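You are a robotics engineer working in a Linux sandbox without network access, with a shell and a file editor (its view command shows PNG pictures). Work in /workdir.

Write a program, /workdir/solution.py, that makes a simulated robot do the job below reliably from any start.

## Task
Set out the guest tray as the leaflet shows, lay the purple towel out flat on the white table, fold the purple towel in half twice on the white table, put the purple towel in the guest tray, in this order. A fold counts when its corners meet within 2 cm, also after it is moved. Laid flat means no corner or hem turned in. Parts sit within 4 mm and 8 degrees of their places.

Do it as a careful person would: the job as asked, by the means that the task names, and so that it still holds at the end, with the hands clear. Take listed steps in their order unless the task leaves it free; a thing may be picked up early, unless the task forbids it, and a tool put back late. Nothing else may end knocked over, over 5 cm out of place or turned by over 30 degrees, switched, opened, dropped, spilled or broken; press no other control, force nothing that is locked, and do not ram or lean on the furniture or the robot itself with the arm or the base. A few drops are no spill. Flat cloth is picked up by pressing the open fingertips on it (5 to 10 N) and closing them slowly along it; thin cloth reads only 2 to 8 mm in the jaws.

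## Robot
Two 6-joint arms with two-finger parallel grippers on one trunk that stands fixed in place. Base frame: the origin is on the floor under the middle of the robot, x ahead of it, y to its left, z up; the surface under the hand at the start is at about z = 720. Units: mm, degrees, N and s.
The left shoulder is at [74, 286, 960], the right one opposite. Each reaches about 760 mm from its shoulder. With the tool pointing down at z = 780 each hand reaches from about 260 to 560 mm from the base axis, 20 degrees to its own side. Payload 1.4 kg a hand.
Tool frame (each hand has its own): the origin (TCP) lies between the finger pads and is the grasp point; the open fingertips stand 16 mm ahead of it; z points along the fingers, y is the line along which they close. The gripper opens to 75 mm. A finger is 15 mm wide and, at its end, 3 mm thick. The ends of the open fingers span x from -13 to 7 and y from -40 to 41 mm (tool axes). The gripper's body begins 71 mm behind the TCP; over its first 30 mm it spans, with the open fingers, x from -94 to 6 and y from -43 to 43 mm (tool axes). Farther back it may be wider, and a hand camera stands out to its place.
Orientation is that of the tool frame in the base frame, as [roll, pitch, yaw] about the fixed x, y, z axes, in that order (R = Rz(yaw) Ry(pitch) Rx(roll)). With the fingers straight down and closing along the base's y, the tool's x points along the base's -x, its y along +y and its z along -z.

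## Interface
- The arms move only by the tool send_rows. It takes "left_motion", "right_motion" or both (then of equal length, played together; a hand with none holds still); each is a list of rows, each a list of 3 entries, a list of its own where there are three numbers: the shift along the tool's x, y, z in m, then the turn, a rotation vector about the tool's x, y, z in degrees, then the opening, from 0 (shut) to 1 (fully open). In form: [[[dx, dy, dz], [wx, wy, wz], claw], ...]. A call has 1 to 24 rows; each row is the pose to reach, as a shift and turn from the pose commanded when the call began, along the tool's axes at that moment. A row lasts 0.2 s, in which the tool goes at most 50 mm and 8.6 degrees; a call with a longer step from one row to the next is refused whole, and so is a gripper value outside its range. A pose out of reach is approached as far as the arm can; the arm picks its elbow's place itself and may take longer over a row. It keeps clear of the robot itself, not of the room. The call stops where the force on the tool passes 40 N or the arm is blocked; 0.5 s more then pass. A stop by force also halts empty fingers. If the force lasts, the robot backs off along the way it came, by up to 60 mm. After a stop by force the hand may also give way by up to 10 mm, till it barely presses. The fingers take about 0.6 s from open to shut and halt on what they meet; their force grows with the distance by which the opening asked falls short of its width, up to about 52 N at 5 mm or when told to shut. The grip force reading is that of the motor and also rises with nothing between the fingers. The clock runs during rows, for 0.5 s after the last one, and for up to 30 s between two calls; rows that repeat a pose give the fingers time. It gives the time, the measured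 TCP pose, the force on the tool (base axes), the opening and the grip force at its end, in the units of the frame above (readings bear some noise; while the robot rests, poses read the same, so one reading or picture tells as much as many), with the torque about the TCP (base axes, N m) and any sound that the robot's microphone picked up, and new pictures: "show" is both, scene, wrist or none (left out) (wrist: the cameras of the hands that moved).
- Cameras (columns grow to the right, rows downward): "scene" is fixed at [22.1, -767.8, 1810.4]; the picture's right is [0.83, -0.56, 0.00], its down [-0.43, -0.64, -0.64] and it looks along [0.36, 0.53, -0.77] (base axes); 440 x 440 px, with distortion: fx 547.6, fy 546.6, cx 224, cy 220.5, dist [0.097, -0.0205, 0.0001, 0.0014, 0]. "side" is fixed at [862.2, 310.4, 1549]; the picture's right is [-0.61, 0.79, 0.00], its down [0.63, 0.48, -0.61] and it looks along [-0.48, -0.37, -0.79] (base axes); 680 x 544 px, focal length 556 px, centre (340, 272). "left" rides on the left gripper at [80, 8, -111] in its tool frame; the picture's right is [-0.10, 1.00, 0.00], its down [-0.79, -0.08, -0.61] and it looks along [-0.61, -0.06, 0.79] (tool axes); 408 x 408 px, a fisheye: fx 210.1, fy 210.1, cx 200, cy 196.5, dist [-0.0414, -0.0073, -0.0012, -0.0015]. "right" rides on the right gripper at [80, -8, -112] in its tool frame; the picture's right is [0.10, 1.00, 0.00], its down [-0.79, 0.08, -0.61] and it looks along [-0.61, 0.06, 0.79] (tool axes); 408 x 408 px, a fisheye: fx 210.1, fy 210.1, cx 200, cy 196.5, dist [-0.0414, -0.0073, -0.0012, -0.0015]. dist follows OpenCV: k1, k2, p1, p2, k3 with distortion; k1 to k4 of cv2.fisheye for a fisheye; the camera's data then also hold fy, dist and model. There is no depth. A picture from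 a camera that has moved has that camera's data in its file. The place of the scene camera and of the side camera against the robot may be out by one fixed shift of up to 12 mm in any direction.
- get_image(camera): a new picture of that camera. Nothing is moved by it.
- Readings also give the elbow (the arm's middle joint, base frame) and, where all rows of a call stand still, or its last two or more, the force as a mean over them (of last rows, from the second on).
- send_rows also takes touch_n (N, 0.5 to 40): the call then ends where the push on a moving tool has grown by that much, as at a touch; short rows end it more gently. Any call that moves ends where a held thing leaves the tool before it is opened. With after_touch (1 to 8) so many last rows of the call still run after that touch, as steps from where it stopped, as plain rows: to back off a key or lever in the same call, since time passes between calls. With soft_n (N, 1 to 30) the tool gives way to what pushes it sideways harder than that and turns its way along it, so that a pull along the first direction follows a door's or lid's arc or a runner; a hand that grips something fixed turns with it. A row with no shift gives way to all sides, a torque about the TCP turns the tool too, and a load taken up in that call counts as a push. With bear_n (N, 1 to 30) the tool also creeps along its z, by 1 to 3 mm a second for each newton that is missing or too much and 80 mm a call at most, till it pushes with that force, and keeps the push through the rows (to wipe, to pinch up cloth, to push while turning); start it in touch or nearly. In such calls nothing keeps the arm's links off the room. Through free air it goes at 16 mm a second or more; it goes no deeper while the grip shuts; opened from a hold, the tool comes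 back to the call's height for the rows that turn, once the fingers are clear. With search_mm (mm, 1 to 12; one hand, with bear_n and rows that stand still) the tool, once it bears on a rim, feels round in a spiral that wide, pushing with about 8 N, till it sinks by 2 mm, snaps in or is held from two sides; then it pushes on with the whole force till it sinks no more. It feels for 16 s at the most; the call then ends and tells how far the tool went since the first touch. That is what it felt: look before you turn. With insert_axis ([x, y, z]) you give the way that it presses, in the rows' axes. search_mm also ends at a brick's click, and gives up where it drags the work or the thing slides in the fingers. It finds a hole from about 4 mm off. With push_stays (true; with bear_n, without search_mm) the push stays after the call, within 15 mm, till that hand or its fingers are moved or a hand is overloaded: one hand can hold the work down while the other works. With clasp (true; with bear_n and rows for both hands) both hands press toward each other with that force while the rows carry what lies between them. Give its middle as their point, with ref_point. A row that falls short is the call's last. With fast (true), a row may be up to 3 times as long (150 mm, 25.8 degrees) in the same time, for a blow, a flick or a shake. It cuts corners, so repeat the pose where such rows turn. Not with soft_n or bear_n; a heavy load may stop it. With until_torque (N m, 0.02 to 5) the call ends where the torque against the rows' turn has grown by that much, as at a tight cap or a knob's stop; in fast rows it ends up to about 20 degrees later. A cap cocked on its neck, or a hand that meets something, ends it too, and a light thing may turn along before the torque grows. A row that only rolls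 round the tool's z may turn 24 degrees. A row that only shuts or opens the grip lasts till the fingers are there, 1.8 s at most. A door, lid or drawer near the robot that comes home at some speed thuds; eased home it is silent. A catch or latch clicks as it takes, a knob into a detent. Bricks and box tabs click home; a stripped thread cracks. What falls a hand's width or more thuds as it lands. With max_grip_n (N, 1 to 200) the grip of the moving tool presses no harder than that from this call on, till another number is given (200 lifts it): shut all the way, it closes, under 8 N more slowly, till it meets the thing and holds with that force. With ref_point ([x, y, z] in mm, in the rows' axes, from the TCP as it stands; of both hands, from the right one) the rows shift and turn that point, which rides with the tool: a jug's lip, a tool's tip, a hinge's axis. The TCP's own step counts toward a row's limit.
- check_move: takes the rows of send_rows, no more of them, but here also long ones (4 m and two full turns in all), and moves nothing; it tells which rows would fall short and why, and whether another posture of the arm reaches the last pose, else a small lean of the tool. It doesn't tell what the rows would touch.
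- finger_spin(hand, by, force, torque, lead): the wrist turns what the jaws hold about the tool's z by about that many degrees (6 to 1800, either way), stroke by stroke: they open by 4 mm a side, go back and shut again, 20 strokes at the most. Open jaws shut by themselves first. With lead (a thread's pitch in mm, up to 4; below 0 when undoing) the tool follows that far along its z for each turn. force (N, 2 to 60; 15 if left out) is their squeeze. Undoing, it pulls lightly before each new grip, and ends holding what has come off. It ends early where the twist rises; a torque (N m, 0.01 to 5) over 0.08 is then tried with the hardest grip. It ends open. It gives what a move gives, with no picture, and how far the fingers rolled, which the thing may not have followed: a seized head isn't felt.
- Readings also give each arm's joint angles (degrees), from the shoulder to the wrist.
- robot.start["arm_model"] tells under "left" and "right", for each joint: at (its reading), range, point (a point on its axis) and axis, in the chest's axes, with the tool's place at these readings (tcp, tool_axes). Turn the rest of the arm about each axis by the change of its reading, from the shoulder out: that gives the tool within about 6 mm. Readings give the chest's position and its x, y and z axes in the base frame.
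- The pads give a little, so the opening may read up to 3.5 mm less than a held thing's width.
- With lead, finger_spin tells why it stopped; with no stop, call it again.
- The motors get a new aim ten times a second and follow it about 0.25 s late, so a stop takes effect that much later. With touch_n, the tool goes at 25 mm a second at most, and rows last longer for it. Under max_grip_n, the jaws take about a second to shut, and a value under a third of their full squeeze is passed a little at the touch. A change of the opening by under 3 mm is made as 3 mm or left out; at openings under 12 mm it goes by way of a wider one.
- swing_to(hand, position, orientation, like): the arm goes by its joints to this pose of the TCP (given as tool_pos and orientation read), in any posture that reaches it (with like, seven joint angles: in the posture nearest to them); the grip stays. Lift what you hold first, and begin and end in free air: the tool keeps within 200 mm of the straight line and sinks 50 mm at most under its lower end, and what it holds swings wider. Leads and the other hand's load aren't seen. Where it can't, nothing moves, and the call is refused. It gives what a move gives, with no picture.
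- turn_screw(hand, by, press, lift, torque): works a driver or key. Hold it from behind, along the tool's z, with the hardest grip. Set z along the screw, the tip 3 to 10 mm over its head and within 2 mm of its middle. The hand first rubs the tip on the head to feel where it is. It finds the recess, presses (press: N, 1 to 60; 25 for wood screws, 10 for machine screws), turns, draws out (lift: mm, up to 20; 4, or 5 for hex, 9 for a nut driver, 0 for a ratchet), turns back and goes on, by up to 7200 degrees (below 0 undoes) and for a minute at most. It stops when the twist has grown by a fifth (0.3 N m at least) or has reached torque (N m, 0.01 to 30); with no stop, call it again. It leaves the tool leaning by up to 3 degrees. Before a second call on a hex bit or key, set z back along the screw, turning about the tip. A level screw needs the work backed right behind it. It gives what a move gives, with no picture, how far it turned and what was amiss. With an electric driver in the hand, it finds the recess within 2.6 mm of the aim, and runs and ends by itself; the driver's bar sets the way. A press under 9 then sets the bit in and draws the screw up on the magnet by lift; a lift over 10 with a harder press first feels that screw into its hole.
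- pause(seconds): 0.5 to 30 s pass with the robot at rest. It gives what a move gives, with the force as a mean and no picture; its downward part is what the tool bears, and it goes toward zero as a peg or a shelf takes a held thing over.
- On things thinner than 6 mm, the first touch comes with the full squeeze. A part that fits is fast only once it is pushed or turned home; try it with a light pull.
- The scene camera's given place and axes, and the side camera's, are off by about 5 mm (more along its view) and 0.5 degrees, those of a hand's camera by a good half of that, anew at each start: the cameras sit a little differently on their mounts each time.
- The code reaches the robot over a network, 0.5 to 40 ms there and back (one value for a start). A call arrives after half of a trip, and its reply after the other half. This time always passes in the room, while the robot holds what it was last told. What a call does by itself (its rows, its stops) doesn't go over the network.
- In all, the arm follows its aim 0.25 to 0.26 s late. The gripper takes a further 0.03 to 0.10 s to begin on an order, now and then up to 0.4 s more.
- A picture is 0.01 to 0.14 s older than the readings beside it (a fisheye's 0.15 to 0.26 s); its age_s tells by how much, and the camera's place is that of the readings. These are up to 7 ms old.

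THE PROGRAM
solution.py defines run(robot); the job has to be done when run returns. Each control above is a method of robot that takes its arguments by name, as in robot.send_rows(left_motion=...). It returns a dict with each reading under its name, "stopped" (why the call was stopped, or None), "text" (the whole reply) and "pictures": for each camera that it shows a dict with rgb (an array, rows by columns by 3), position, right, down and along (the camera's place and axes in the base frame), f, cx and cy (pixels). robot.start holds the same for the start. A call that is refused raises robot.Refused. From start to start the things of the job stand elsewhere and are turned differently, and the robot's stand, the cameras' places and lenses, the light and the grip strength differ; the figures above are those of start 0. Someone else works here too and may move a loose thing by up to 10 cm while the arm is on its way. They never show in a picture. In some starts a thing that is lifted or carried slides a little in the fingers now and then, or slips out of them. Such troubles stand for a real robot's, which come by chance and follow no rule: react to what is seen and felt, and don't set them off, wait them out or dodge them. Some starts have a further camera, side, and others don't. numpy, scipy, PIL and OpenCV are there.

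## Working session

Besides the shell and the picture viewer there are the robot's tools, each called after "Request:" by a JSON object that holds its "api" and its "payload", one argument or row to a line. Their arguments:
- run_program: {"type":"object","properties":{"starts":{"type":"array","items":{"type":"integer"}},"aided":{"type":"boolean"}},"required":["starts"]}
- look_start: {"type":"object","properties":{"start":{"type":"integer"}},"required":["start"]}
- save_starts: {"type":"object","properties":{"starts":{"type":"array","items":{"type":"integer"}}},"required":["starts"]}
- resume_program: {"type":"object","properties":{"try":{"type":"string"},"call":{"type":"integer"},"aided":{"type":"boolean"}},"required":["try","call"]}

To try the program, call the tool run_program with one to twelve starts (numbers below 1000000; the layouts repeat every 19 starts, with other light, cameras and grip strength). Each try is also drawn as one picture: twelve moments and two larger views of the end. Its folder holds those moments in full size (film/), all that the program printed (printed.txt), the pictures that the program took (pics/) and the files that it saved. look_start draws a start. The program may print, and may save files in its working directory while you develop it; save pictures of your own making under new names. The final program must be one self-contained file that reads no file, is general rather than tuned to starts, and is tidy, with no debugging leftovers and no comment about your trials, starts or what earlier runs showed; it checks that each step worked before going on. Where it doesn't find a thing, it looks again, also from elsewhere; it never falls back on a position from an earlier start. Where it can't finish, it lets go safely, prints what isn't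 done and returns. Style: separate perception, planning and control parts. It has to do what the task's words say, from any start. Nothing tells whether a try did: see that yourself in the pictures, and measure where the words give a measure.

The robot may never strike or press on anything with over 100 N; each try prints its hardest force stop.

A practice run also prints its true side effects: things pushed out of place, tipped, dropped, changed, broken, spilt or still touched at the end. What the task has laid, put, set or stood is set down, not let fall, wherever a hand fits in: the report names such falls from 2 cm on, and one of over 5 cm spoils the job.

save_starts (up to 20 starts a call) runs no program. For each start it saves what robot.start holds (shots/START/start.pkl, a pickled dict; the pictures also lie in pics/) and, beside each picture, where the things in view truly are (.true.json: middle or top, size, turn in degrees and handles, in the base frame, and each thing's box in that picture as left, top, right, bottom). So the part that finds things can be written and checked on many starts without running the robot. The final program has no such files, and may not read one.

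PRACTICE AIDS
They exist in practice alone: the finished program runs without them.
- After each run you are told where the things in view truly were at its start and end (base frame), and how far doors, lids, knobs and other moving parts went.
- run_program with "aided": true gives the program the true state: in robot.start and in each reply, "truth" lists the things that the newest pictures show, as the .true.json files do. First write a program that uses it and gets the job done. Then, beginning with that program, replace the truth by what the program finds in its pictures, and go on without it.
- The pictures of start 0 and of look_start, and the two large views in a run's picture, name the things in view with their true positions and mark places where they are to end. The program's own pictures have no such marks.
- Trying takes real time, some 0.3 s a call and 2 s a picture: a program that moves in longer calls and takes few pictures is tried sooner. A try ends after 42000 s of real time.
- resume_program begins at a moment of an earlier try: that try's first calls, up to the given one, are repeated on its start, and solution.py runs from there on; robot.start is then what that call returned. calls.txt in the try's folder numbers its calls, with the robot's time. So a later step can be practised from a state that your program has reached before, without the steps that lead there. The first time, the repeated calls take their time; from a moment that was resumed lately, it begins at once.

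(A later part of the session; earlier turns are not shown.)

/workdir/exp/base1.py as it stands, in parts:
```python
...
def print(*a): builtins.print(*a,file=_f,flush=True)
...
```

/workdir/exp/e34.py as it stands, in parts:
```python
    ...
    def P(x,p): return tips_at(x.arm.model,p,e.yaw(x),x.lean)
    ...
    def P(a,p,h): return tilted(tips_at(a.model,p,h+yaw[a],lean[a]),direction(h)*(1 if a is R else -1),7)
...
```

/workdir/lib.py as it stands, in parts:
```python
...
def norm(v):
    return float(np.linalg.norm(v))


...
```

```bash
cd /workdir; cat > t94.py <<'E'
import sys,re,glob,numpy as np
R=[]
def rel(v,first=True): return f'{v[0]:.0f}'*first+''.join(f'{x-v[0]:+.0f}' for x in v[1:])
def gap(C): return np.linalg.norm(C[:,None,:2]-C[None,:,:2],axis=2).max()
for fn in sorted(sum([glob.glob(f'runs/{r}_start*/out.txt') for r in sys.argv[1].split(',')],[])):
    o=None;prev=None
    for l in open(fn):
        if 'CRASH' in l: R.append(fn+l[-90:].strip())
        m=re.search(r'TOWEL (\w+) (\[\[.*?\]\])',l)
        if m:
            C=np.array(eval(m[2]),float)[[1,2,3,0]]
            if o and m[1] in('AGAIN','END'):
                D=((C-C[0])-(prev-prev[0]))
                o.append(f'dx{rel(D[:,0],0)} dy{rel(D[:,1],0)} z{rel(C[:,2],0)} {gap(prev):.0f}>{gap(C):.0f}');R.append(' '.join(x.ljust(n) for x,n in zip(o,(3,4,36,34,26,0))));o=None
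            prev=C
        if l.startswith('use'): o=[l.split()[1],fn.split('start')[1][:-8]]
        m=re.search(r' (held|over|down) (\[.*?\]) (\S+) (\[.*?\]) (\S+) .*TRUE (\[\[.*?\]\])',l)
        if m and o:
            C=np.array(eval(m[6]),float)[[1,2,3,0]]-eval(m[2]);P=prev-prev[0]
            if m[1]=='over': o.append(f'o z{rel(-C[:,2])} x{rel(C[:,0])} y{rel(C[:,1]-P[:,1],0)}')
            else: o.append(f'{m[1][0]} '+f'w{m[3]}/{m[5]} '*(m[1]=='held')+f'x{rel(C[:,0]-P[:,0])} y{rel(C[:,1]-P[:,1])}')
print(*sorted(R),sep='\n')
E
python t94.py 040
```

```text
B0  133  h w9.1/9.2 x74+0-4-7 y-42-1+0-5      o z113-11-17-39 x-19+18+29+41 y-1+4-21 d x51+7+21+17 y-45+2+8-8   dx+15+16+13 dy+0+9-10 z+0+8+17 10>28
B0  136  h w11.5/14.6 x63+0-2-5 y-56-1+2+0    o z100-22-41-59 x14-4+1+5 y-6-9-19 d x86-12-18-25 y-47-3-5-10 dx-13-20-27 dy-3-6-10 z+6+10+7 19>41
B0  139  h w10.6/9.9 x74+0-3-8 y-31+0+0-6     o z113-13-28-41 x-13+8+23+25 y-5-6-21 d x80-2-12-15 y-24-4-10-20 dx-3-15-17 dy-3-9-19 z+5+12+19 13>21
B0  141  h w13.1/10.3 x76+0-1-6 y-28+2+3+3    o z106-26-39-50 x-11+6+14+25 y+2+1-1 d x88-2-9-15 y-31+1+1+0    dx-1-10-16 dy+1+0+0 z+4+13+20 17>30
B0  146  h w9.2/9.0 x77+0-2-10 y-31-1+0-2     o z112-7-18-39 x-1+6+17+30 y+8+10-2 d x75+9+2-6 y-38+9+9+0     dx+7+0-7 dy+10+11+0 z+5+11+19 7>23
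B1  133  h w6.3/9.1 x108-10-23-39 y-34+1-5-6  o z135+4-21-58 x-18+6+14+52 y+3+1-9 d x60-3+17-1 y-37+2-10-9   dx-4+30+13 dy+3-6-6 z+0+25+42 28>56
B1  135  h w6.8/7.8 x111+1-6-42 y-38+0-2-20   o z137-15-16-70 x-5+5+22+8 y-3-4-30 d x99+8+8-27 y-39-3+0-23   dx+8+7-28 dy-2+1-22 z+4+10+8 15>56
B1  139  h w9.5/9.1 x89+0+0-1 y-27-1+0-1      o z121-16-35-47 x-12+17+26+32 y+0+8+6 d x93-2+0+1 y-29-3+5+4     dx-2-2-1 dy-3+5+4 z+5+12+19 21>16
B1  140  h w8.8/8.0 x84+5+5+0 y-43+1+1-2      o z122+4-22-29 x-7+8+26+39 y+9-3-13 d x83+20+5+6 y-36+9-3-13   dx+19+4+0 dy+9-2-11 z+1+11+19 13>26
B1  146  h w7.7/9.2 x95+0-4-12 y-35-1-1-3     o z120+8-16-48 x-3+11+22+32 y+3+4-3 d x96+3+3-7 y-30+0-2-8     dx+3+1-11 dy+0-3-9 z+4+11+16 23>40
B1  149  h w8.1/6.5 x102+3+1-15 y-43+2+3-8    o z135-6-11-42 x-3+7+21+35 y+6+7-17 d x105+2+7-14 y-38+3+4-23  dx+2+6-16 dy+4+6-22 z+5+11+14 9>35
B2  135  h w10.2/10.8 x79-1-2-3 y-34-1-1-2    o z118-16-16-68 x-14+6+27+14 y+5+3-8 d x83+4+0-1 y-38+9+9+0     dx+3-2+0 dy+9+10+1 z+4+9+0 56>59
B2  136  h w10.9/9.0 x64+2-1-7 y-39-1+0-5     o z102-14-35-38 x-7+6+17+20 y+9+4-3 d x73-8-7-12 y-49+12+12+2  dx-7-7-15 dy+12+12+1 z+6+11+14 10>19
B2  140  h w9.4/9.2 x69+0-1-3 y-39-2-1-1      o z107-5-26-31 x7+17+32+36 y-13-5-8 d x81-7-6-7 y-28-9-7-9     dx-6-7-9 dy-8-6-9 z+1+11+19 26>22
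B2  141  h w11.9/8.8 x69+2+0-3 y-36+1+2-3     o z109-17-25-33 x-19+4+20+32 y-7-5-17 d x82-14-12-14 y-30-8-2-13 dx-15-16-18 dy-9-3-14 z+5+12+20 7>17
B2  149  h w9.0/13.3 x89-2-4-15 y-32+0+1-4    o z129-17-23-54 x-18+8+40+28 y+5+6-20 d x86-2+5-9 y-24+0+3-8     dx-4-3-12 dy+0+2-12 z+5+11+0 35>52
C30 137  h w0.0/7.6 x150-12-8-19 y105+3-16-11 o z196-157-153-166 x198-72-64-69 y-22-38-36 d x187-60-53-63 y90-20-36-35 dx-66-79-85 dy+82+83+95 z+0+3+8 12>129
C30 142  h w8.4/11.2 x128+4+6-9 y7+0-1-13     o z4-10-34-32 x129+2+2-22 y+0-1-7  d x133+3+4-9 y10+0+0-6     dx-2-2-3 dy-1+1+0 z+5+14+27 24>26
C45 138  h w9.6/11.1 x147+2-14-24 y30-1+8+15  o z3-13-29-32 x144-2-19-29 y+1+7+14 d x146+2-13-28 y24+0+8+13  dx+1+1-4 dy-1+0+7 z+5+13+20 9>9
runs/040_start143/out.txt1748, in teach <run_path>.Trouble: the left hand's camera doesn't show the tray clearly
```

```bash
cd /workdir && ls && wc -l src/*.py
```

```text
build.py
dbg.py
dry.py
dsum.sh
ed.py
exp
lastrun.py
lib.py
pics
pics.py
runs
shots
solution.py
src
start0
t1.py
t10.py
t11.py
t12.py
t13.py
t14.py
t15.py
t16.py
t17.py
t18.py
t2.py
t20.py
t21.py
t22.py
t23.py
t24.py
t25.py
t26.py
t27.py
t28.py
t29.py
t3.py
t30.py
t31.py
t32.py
t33.py
t34.py
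t35.py
t36.py
t37.py
t38.py
t39.py
t4.py
t40.py
t41.py
t42.py
t43.py
t44.py
t45.py
t46.py
t47.py
t48.py
t49.py
t5.py
t50.py
t51.py
t52.py
t53.py
t54.py
t55.py
t6.py
t60.py
t61.py
t62.py
t63.py
t64.py
t65.py
t66.py
t67.py
t68.py
t69.py
t7.py
t70.py
t71.py
t72.py
t73.py
t74.py
t75.py
t76.py
t77.py
t78.py
t8.py
t80.py
t81.py
t82.py
t83.py
t84.py
t85.py
t86.py
t87.py
t88.py
t89.py
t9.py
t90.py
t91.py
t92.py
t93.py
t94.py
tmp
tools_mont.py
    94 src/a_geometry.py
    37 src/b_shapes.py
    86 src/b_shapes_parts.py
   182 src/c_camera.py
   100 src/d_tray.py
   226 src/e_parts.py
   146 src/f_towel.py
   118 src/g_kinematics.py
    50 src/h_plan.py
   183 src/i0_part_plan.py
   228 src/i_towel_plan.py
   226 src/j_control.py
    72 src/k_scene.py
   314 src/l_parts.py
   215 src/m_towel.py
  2277 total
```

```bash
cd /workdir && cat src/i_towel_plan.py
```

```text
# =============================================================================
# Planning: the towel
# =============================================================================

AHEAD, LEFT = vec(1.0, 0.0), vec(0.0, 1.0)


def turned(way, degrees):
    return turn([0, 0, degrees])[:2, :2] @ way


class Workplace:
    """Where the towel is worked on: left of the board, clear of the robot, in reach of both hands."""

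    def __init__(self, board):
        self.board_side = board.p[1] + BOARD_HALF[1]
        self.right = float(np.clip(20.0, self.board_side + 45, self.board_side + 100))
        self.middle = self.right + TOWEL_WIDTH / 2
        self.near = max(240.0, board.p[0] - BOARD_HALF[0] - 10)
        self.far = 682.0
        self.fold_lines = {1: 292.0, 2: 312.0}
        self.turned = vec(428.0, self.middle - 20)
        self.stacked = vec(self.near + 140, max(self.board_side + 125, 60.0))
        self.bounds = vec(130.0, self.board_side - 120), vec(800.0, self.board_side + 520)


class Pull:
    """Fingertips pressed on the cloth draw it along. They begin at `start`, and each leg adds stations."""

    def __init__(self, start, yaw):
        self.stations = [(start, yaw)]

    def by(self, shift, swing=0.0):
        start, yaw = self.stations[-1]
        count = math.ceil(max(norm(shift) / 45, abs(swing) / 12))
        self.stations += [(start + shift * k / count, yaw + swing * k / count) for k in range(1, count + 1)]
        return self

    def around(self, lever, swing):
        """Swings about the point that lies `lever` from the fingers."""
        start, yaw = self.stations[-1]
        for angle in np.linspace(0, swing, math.ceil(abs(swing) / 12) + 1)[1:]:
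            self.stations.append((start + lever - turned(lever, angle), yaw + angle))
        return self

    def poses(self, model, z):
        poses = []
        for place, yaw in self.stations:
            clear_of_body = min(0.0, (place[0] - 295) * 0.3) * max(0.0, math.cos(math.radians(yaw)))
            poses.append(tips_level_at(model, at_height(place, z), yaw, clear_of_body))
        return poses

    def room(self, model):
        return min(model.room(pose) for pose in self.poses(model, TABLE))


def flattening_pulls(towel, place):
    """Pulls that take the towel further toward lying flat in its place, the best first; none once it does."""
    far, near = (towel.far_right + towel.far_left) / 2, (towel.near_right + towel.near_left) / 2
    far_way = -left_of(unit(towel.far_left - towel.far_right))
    near_way = -left_of(unit(towel.near_left - towel.near_right))
    slack = TOWEL_LENGTH - towel.lengths
    misplaced = (min(towel.near_right[0], towel.near_left[0]) < 218 or towel.near_right[0] > place.near + 75
                 or abs(heading(near_way)) > 14 or not -30 < near[1] - place.middle < 45)
    if slack.max() < 14 and not misplaced:
        return []
    room_ahead = place.far - far[0]
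    if slack.min() > 40 or misplaced:
        ends = [(far - far_way * 22, far_way, vec(place.far - 22, place.middle + 10)),
                (near + near_way * 22, near_way, vec(place.near + 10, place.middle))]
        return [Pull(start, heading(way)).by(end - start, -heading(way)) for start, way, end in ends[0 if room_ahead > 30 else 1:]]
    ends = [(near + near_way * 22, -towel.ahead), (far - far_way * 22, towel.ahead)]
    side = towel.left * (1 if slack[1] > slack[0] else -1)
    return [Pull(start + side * aside, heading(towel.ahead)).by(way * (slack.max() + 25))
            for aside in (80, 40) for start, way in (ends if near[0] - place.near > room_ahead else ends[::-1])]


def tow(towel, swing, target):
    """The pull that turns the towel by `swing` and takes its middle nearest to the target.

    Drawn by one edge, the cloth follows like a trailer: it stays flat, and turns about a point beyond its middle.
    """
    choices = []
    for way, half in zip((towel.ahead, towel.left, -towel.ahead, -towel.left), np.tile(towel.half, 2)):
        hitch = half - 30
        if hitch < 55 and abs(swing) > 20:
            continue
        pivot = 0.32 * norm(towel.half) ** 2 / hitch
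        rest = target - towel.middle - pivot * (turned(way, swing) - way)
        drawn = way * np.clip(rest @ way, 0, 140)
        yaw = wrap(heading(way) + swing / 2 + 20, 180) - 20 - swing / 2
        choices.append((norm(rest - drawn), Pull(towel.middle + way * hitch, yaw).by(drawn).around(-way * (hitch + pivot), swing)))
    return min(choices, key=lambda choice: choice[0])[1]


def next_turn(towel, place):
    """The pull that takes the doubled towel further toward lying with its hems on the right; None once it does."""
    across_stripes = towel.ahead if towel.hems[0] else towel.left
    swing = -45 - wrap(heading(across_stripes) + 45, 180)
    if abs(swing) > 65:
        return tow(towel, swing / 2, towel.middle + vec(38 if swing < 0 else -5, 90))
    off = towel.middle - place.turned
    if abs(swing) < 14 and min(towel.near_left[0], towel.near_right[0]) > 262 and off[0] < 50 and abs(off[1]) < 38:
        return None
    return tow(towel, swing, place.turned)


def next_stack_turn(towel, place):
    """The pull that takes the folded towel further toward lying with its hems farthest; None once it does."""
    across_stripes = towel.ahead if towel.hems[0] else towel.left
    swing = -wrap(heading(across_stripes) + 45, 180) + 45
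    if abs(swing) > 65:
        return tow(towel, swing / 2, place.stacked + vec(30, 35))
    off = towel.middle - place.stacked
    if abs(swing) < 12 and min(towel.near_left[0], towel.near_right[0]) > place.near + 10 and off[0] < 45 and -25 < off[1] < 50:
        return None
    return tow(towel, swing, place.stacked)


def tilted(pose, way, degrees):
    """Turned about its fingertips so that the finger toward `way` stands higher."""
    tips, rotation = pose.outward(UP * FINGERTIP), turn(vec(way[1], -way[0], 0) * degrees)
    return Pose(tips + rotation @ (pose.p - tips), rotation @ pose.R)


class End:
    """One end of the edge that is pinched, how the hand stands there, and the corner that it has to meet in a fold."""

    def __init__(self, arm, corner, flank, yaw, lean, inset, drift=0.0, hover=0.0, trust=0.0, onward=0.0):
        self.arm, self.corner, self.flank, self.yaw, self.lean, self.inset = arm, corner, flank, yaw, lean, inset
        self.drift, self.hover, self.trust, self.onward = drift, hover, trust, onward
        self.goal = None


class Edge:
    """The near edge is pinched near both its ends: one finger stands on the table and one on the cloth, `bite`
    from the edge, and they shut on the tuck that rises between them."""

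    def __init__(self, towel, layers, ends):
        self.layers, self.ends, self.hems, self.way = layers, ends, towel.hems, towel.ahead
        self.bite = TUNE["bite", layers]
        self.opening = self.bite + TUNE["outside", layers]
        self.top = TABLE + layers * LAYER

    def side(self, end):
        return left_of(self.way) * end.flank

    def yaw(self, end):
        return heading(self.way) + end.yaw

    def pinch_pose(self, end):
        middle = end.corner + self.way * (self.bite - self.opening / 2) - self.side(end) * end.inset
        level = tips_level_at(end.arm.model, at_height(middle, TABLE + TUNE["level", self.layers]), self.yaw(end), end.lean)
        return tilted(level, self.way, TUNE["tilt", self.layers])


class Fold(Edge):
    """The near edge is lifted and laid over onto the far edge. Its tucks unroll the way that it is carried."""

    def __init__(self, towel, layers, place, left, right):
        super().__init__(towel, layers, [End(right, towel.near_right, -1, 90.0, *TUNE["right", layers]),
                                         End(left, towel.near_left, 1, 90.0, *TUNE["left", layers])])
        self.length = TOWEL_LENGTH if layers == 1 else TOWEL_WIDTH
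        self.free = self.length / 2 - self.bite
        self.hover = 58.0 if layers == 1 else 48.0
        self.middle = towel.middle + self.way * (place.fold_lines[layers] - towel.middle[0]) / self.way[0]

    def raised(self):
        """Poses that lift the edge and draw the rest of the cloth till its middle is near the fold's line."""
        span = norm(self.ends[0].arm.tip[:2] - self.ends[-1].arm.tip[:2]) + sum(end.inset for end in self.ends)
        poses = {}
        for end in self.ends:
            place = self.middle - self.way * 38 + self.side(end) * (span / 2 - end.inset)
            end.goal = place + self.way * (self.length / 2 + 38) + self.side(end) * end.inset
            high = tips_at(end.arm.model, at_height(place, TABLE + 1.42 * self.free - 19), self.yaw(end), end.lean)
            poses[end.arm] = [end.arm.pose.shifted(UP * 30), high]
        return poses

    def square_to_goals(self):
        self.way = left_of(unit(self.ends[0].goal - self.ends[1].goal))

    def pose(self, end, short, height):
        place = end.goal - self.way * short - self.side(end) * end.inset + left_of(self.way) * end.drift
        return tips_at(end.arm.model, at_height(place, self.top + height), self.yaw(end), end.lean)

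    def arc(self, end):
        """Keeps the lifted cloth just slack enough that the fold doesn't roll beyond the middle."""
        heights = np.linspace(self.free, self.hover, 4)
        return [self.pose(end, height + self.bite + spare + TUNE['back', self.layers, end.flank], height) for height, spare in zip(heights, (22, 4, -8, -17))]


class Carry(Edge):
    """The folded towel hangs from its closed end, evenly like a curtain, and is laid into the bay.

    It is lifted toward its hems and set down away from them, so that the loose ends always trail. To pinch
    so narrow an edge, the hands stand back to back and lean apart.
    """

    def __init__(self, towel, bay, left, right):
        self.span, inset = TUNE["span"], TUNE["inset"]
        super().__init__(towel, 4, [End(right, towel.near_right, -1, 90.0, TUNE["leans"][0], inset),
                                    End(left, towel.near_left, 1, -90.0, TUNE["leans"][1], towel.widths[0] - inset - self.span)])
        self.bay, self.hanging = bay, TUNE['hanging']
        self.aside = inset + self.span / 2 - towel.widths[0] / 2
        self.first_touch, self.rest = TUNE["first"], TUNE["hem"] - self.hanging

    def pose(self, end, x, height):
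        point = self.bay.outward((x, self.aside + end.flank * self.span / 2, height))
        return tips_at(end.arm.model, point, self.bay.yaw + end.yaw, end.lean)

    def way_over(self, end):
        start = end.arm.tip
        lifts = [start + at_height(self.way * along, up) * self.hanging for along, up in ((0.08, 0.15), (0.55, 0.75), (0.9, 1.25), (0.9, 1.5))]
        return [tips_at(end.arm.model, point, self.yaw(end), end.lean) for point in lifts] + [self.pose(end, self.first_touch, 1.4 * self.hanging)]

    def way_down(self, end):
        return [self.pose(end, self.rest + along * (self.first_touch - self.rest), up * self.hanging)
                for along, up in ((1.0, 1.15), (0.62, 0.8), (0.25, 0.42), (0.0, 0.15))]

    def rest_pose(self, end, opening=16.0):
        """The fingers at this opening, with the one toward the hems where it was set down."""
        return tilted(self.pose(end, self.rest - (opening - 16) / 2, TUNE["level", 4]), self.bay.R[:2, 0], TUNE["tilt", 4])


def at_level(pose, z):
    return Pose(at_height(pose.p, z), pose.R)
```

```bash
cd /workdir && cat src/m_towel.py
```

```text
# =============================================================================
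# The job: the towel
# =============================================================================

PINCH_PRESS = 8.0
PULL_PRESS = 5.0
TOUCH_PRESS = 2.0
LEAST_CLOTH = {1: 1.5, 2: 5.0, 4: 9.0}


class TowelWork:
    def __init__(self, body, scene):
        self.body, self.scene = body, scene
        self.left, self.right = body.left, body.right
        self.place = Workplace(scene.board)

    def park_right(self):
        arm = self.right
        back = arm.pose.p + at_height(unit((arm.model.base - arm.pose.p)[:2]) * 30, 0)
        arm.move(in_reach(arm.model, at_height(back, max(back[2], 870)), arm.pose.yaw - 180),
                 in_reach(arm.model, (330, self.place.board_side - 190, 920), 50.0))

    def survey(self, layers, xs):
        """The towel's outline, seen by the left hand from above these x; once more from higher up if need be."""
        arm, views = self.left, []
        for z, sideways in ((930, 0), (990, 50), (990, -50)):
            for x in sorted(xs, key=lambda x: abs(x - arm.pose.p[0])):
                y = self.place.middle + (30 if layers < 2 else 0) + sideways
                arm.move(in_reach(arm.model, (x, y, z), 0.0), opening=0, dwell=2)
                views.append(self.scene.look(arm))
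            towel = find_towel(ClothSight(*views), TABLE + layers * LAYER, *self.place.bounds)
            if towel is not None:
                trace("survey", towel.corners.astype(int).tolist(), towel.lengths, towel.widths, truth=True)  #dev
                self.sight = ClothSight(*views)
                return towel
        raise Trouble("the towel isn't found")

    def lay_flat(self):
        for _ in range(8):
            towel = self.survey(1, (340, 520))
            pulls = flattening_pulls(towel, self.place)
            if not pulls:
                return towel
            self.draw(next((pull for pull in pulls if pull.room(self.left.model) > 3), pulls[-1]))
        raise Trouble("the towel doesn't lie flat")

    def turn_doubled(self, towel):
        for _ in range(6):
            pull = next_turn(towel, self.place)
            if pull is None:
                return towel
            self.draw(pull, 2)
            towel = self.survey(2, (350, 480))
        raise Trouble("the towel isn't turned for its second fold")

    def draw(self, pull, layers=1, force=PULL_PRESS, opening=FULL_OPENING):
        arm = self.left
        touch = pull.poses(arm.model, TABLE + 2 * layers)[0]
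        arm.move(touch.shifted(UP * 70), touch.shifted(UP * 14), opening=opening)
        self.press({arm: touch}, force)
        z = TABLE + 2 * layers + arm.stand.p[2] - touch.p[2]
        arm.move(*pull.poses(arm.model, z)[1:], stride=20, swing=4, dwell=1)
        trace("drawn", *[(s[0], round(s[1])) for s in (pull.stations[0], pull.stations[-1])], arm.tip, arm.force, "z", round(z))  #dev
        arm.shift(UP * 6, rows=2, press=0)
        arm.shift(UP * 50)

    def press(self, poses, force):
        """Sets the fingertips down lightly at these poses, and then presses with about this force."""
        self.body.move({arm: [pose] for arm, pose in poses.items()}, rows=3, dwell=1, press=TOUCH_PRESS)
        trace("touched", *[(arm.tip, arm.force) for arm in poses])  #dev
        for _ in range(3):
            self.body.move({arm: [at_level(pose, arm.pose.p[2] - 1)] for arm, pose in poses.items()}, rows=2, press=force)
            trace("pressed", *[(arm.tip, arm.force) for arm in poses])  #dev
            if all(abs(arm.force[2] - force) < 2.5 or abs(arm.pose.p[2] - 1 - arm.stand.p[2]) < 1 for arm in poses):
                return

    def pinch(self, arms, shift):
        """Shuts the pressed fingertips slowly, while the hands move by `shift`."""
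        goals = {arm: [arm.stand.shifted(at_height(shift, 0))] for arm in arms}
        for _ in range(3):
            rows = max(2, round(max(arm.aim.opening for arm in arms) / 8))
            if not self.body.move(goals, rows=rows, dwell=1, opening=0, press=PINCH_PRESS):
                break
            for arm in arms:
                arm.aim.opening = arm.width
        trace("pinched", *[(arm.tip, arm.force, arm.width) for arm in arms])  #dev
        self.body.shift(arms, UP * 4, rows=2, opening=0, press=0)

    def take_edge(self, fold):
        for end in reversed(fold.ends):
            pose = fold.pinch_pose(end)
            end.arm.move(pose.shifted(UP * 90), pose.shifted(UP * 30), opening=fold.opening, dwell=2)
        ends = fold.ends
        for _ in range(3):
            for end in ends if fold.layers < 4 else ():
                lines = ClothSight(end.arm.picture()).corner(end.corner, -fold.way, fold.side(end), fold.top, 22.0, fold.hems)
                trace("corner", end.corner, lines and lines[0].meet(lines[1]), truth=True)  #dev
                if lines is not None:
                    end.corner = lines[0].meet(lines[1])
            poses = {end.arm: fold.pinch_pose(end) for end in ends}
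            self.body.move({arm: [pose.shifted(UP * 10)] for arm, pose in poses.items()}, rows=2)
            self.body.settle({arm: pose.shifted(UP * 10) for arm, pose in poses.items()}, tolerance=2.0, tries=1)
            self.press(poses, PINCH_PRESS)
            for arm in poses:
                if fold.layers == 1 and arm.force[2] > 4:
                    trace("touch", arm.side, round(arm.tip[2], 1), arm.force)  #dev
                    if arm is self.right:
                        fold.ends[0].drift += TUNE["per height"] * np.clip(arm.tip[2] - TABLE - 1.8, -4, 4)
                    arm.learn_touch(TABLE + 1)
            self.pinch(list(poses), fold.way * fold.opening / 4)
            ends = [end for end in ends if end.arm.width < LEAST_CLOTH[fold.layers]]
            if not ends or _ == 2:
                return
            self.body.shift([end.arm for end in ends], UP * -3, rows=2, press=PULL_PRESS)
            self.spread({end.arm: poses[end.arm] for end in ends}, fold.opening)
        raise Trouble("the towel's edge isn't in the fingers")

    def spread(self, poses, opening):
        """Undoes a pinch: the fingers open while they press, back to where they stood, and rise."""
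        self.body.move({arm: [at_level(pose, arm.stand.p[2])] for arm, pose in poses.items()}, rows=7, dwell=1, opening=opening)
        trace("spread", *[(arm.tip, arm.force) for arm in poses])  #dev
        self.body.shift(list(poses), UP * 7, rows=2, press=0)
        self.body.move({arm: [pose.shifted(UP * 32)] for arm, pose in poses.items()}, dwell=2)

    def find_goals(self, fold, reach):
        sights = {}
        for end in fold.ends:
            sights[end] = ClothSight(end.arm.picture())
            lines = sights[end].corner(end.goal, fold.way, fold.side(end), fold.top, reach, fold.hems)
            trace("goal", end.goal, lines and lines[0].meet(lines[1]), truth=end is fold.ends[-1])  #dev
            if lines is not None:
                end.goal = lines[0].meet(lines[1])
        fold.square_to_goals()
        return sights

    def shortfall(self, fold, end, sight):
        """By how much the edge would stay short of its goal if it were laid down now."""
        ahead = (end.goal - end.arm.tip[:2]) @ fold.way
        inside = end.goal - fold.side(end) * 45
        loop = sight.edge(inside - fold.way * fold.length / 2, -fold.way, 60.0, fold.top + 3 * fold.layers, 30.0)
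        by_loop = loop and 2 * (-loop.beyond(inside) - fold.length / 2 + 4)
        expected = 2 * STRIPE_PITCH + (0.8 * by_loop if loop else 15)
        stripe = fold.layers == 1 and sight.stripe(inside - fold.way * expected, fold.way, 60.0, fold.top + 6, 24.0) or None
        by_stripe = stripe and stripe.beyond(inside) - 2 * STRIPE_PITCH
        trace("short", end.arm.side, "loop", by_loop and round(by_loop, 1), "stripe", by_stripe and round(by_stripe, 1), "tip", round(ahead), round((end.goal - end.arm.tip[:2]) @ fold.side(end)), round(end.arm.tip[2]), "w", end.arm.width)  #dev
        if stripe is None:
            return ahead - end.hover
        return (1 - end.trust) * (ahead - end.hover) + end.trust * (by_stripe - TUNE["stripe", end.flank])

    def fold(self, fold):
        self.take_edge(fold)
        self.body.move(fold.raised(), stride=24, swing=6, dwell=2)
        self.find_goals(fold, 45.0)
        self.body.move({end.arm: fold.arc(end) for end in fold.ends}, stride=22, swing=6, dwell=2)
        for reach in (26.0, 14.0, 14.0):
            sights = self.find_goals(fold, reach)
            missing = {end: self.shortfall(fold, end, sights[end]) for end in fold.ends}
            short = {end: (end.goal - end.arm.tip[:2]) @ fold.way - np.clip(missing[end], -8, 20) for end in fold.ends}
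            if max(missing.values()) < 8 or fold.layers == 2:
                break
            self.body.move({end.arm: [fold.pose(end, short[end] + max(3.0, -missing[end]), fold.hover)] for end in fold.ends}, rows=2, dwell=1)
        if fold.layers == 2:
            short = {end: TUNE["tip", end.flank] + end.onward for end in fold.ends}
        lows = {end.arm: fold.pose(end, short[end] - end.onward, 14.0) for end in fold.ends}
        self.body.move({arm: [pose] for arm, pose in lows.items()}, rows=3, dwell=2)
        trace("low", *[(arm.pose.p - pose.p) for arm, pose in lows.items()])  #dev
        self.body.settle(lows, tolerance=2.0, tries=1)
        trace("low", *[(arm.pose.p - pose.p) for arm, pose in lows.items()])  #dev
        sights = self.find_goals(fold, 12.0)  #dev
        [self.shortfall(fold, end, sights[end]) for end in fold.ends]  #dev
        self.unroll([end.arm for end in fold.ends], fold.way)

    def unroll(self, arms, way):
        """Opens the fingers with the trailing one at rest, then lets that one sweep the tuck open."""
        self.body.move({arm: [arm.pose.shifted(at_height(way * TUNE["sweep"][0], 4))] for arm in arms}, rows=4, dwell=1, opening=44)
        self.body.move({arm: [arm.pose.shifted(at_height(way * TUNE["sweep"][1], 22)), arm.pose.shifted(at_height(way * TUNE["sweep"][1], 110))]
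                        for arm in arms}, stride=20)

    def fold_once(self, towel):
        self.fold(Fold(towel, 1, self.place, self.left, self.right))
        self.park_right()
        return self.survey(2, (430,))

    def fold_again(self, towel):
        self.last = Fold(towel, 2, self.place, self.left, self.right)
        self.fold(self.last)
        self.park_right()
        return self.survey(4, (410,))

    def turn_stack(self, towel):
        for _ in range(6):
            pull = next_stack_turn(towel, self.place)
            if pull is None:
                return towel
            self.draw(pull, 4)
            towel = self.survey(4, (400,))
        raise Trouble("the folded towel isn't turned for the tray")

    def carry(self, towel, bay):
        carry = Carry(towel, bay, self.left, self.right)
        arms = [end.arm for end in carry.ends]
        self.take_edge(carry)
        self.left.picture(), trace("held", self.left.tip, self.left.width, truth=True)  #dev
        self.body.move({end.arm: carry.way_over(end) for end in carry.ends}, stride=26, swing=6, dwell=2)
        self.body.robot.get_image(camera="scene"), trace("over", self.left.tip, self.left.width, self.right.tip, self.right.width, self.left.force, truth=True)  #dev
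        self.body.move({end.arm: carry.way_down(end) for end in carry.ends}, stride=16, swing=5, dwell=1)
        self.left.picture(), trace("down", self.left.tip, self.left.width, self.right.tip, self.right.width, self.left.force, truth=True)  #dev
        if TUNE["pressed"]:
            self.press({end.arm: carry.rest_pose(end) for end in carry.ends}, PULL_PRESS)
        else:
            self.body.move({end.arm: [carry.rest_pose(end).shifted(UP * 12)] for end in carry.ends}, rows=2, dwell=1)
        self.spread({end.arm: carry.rest_pose(end, carry.opening) for end in carry.ends}, carry.opening)
        self.body.shift(arms, UP * 100)
```

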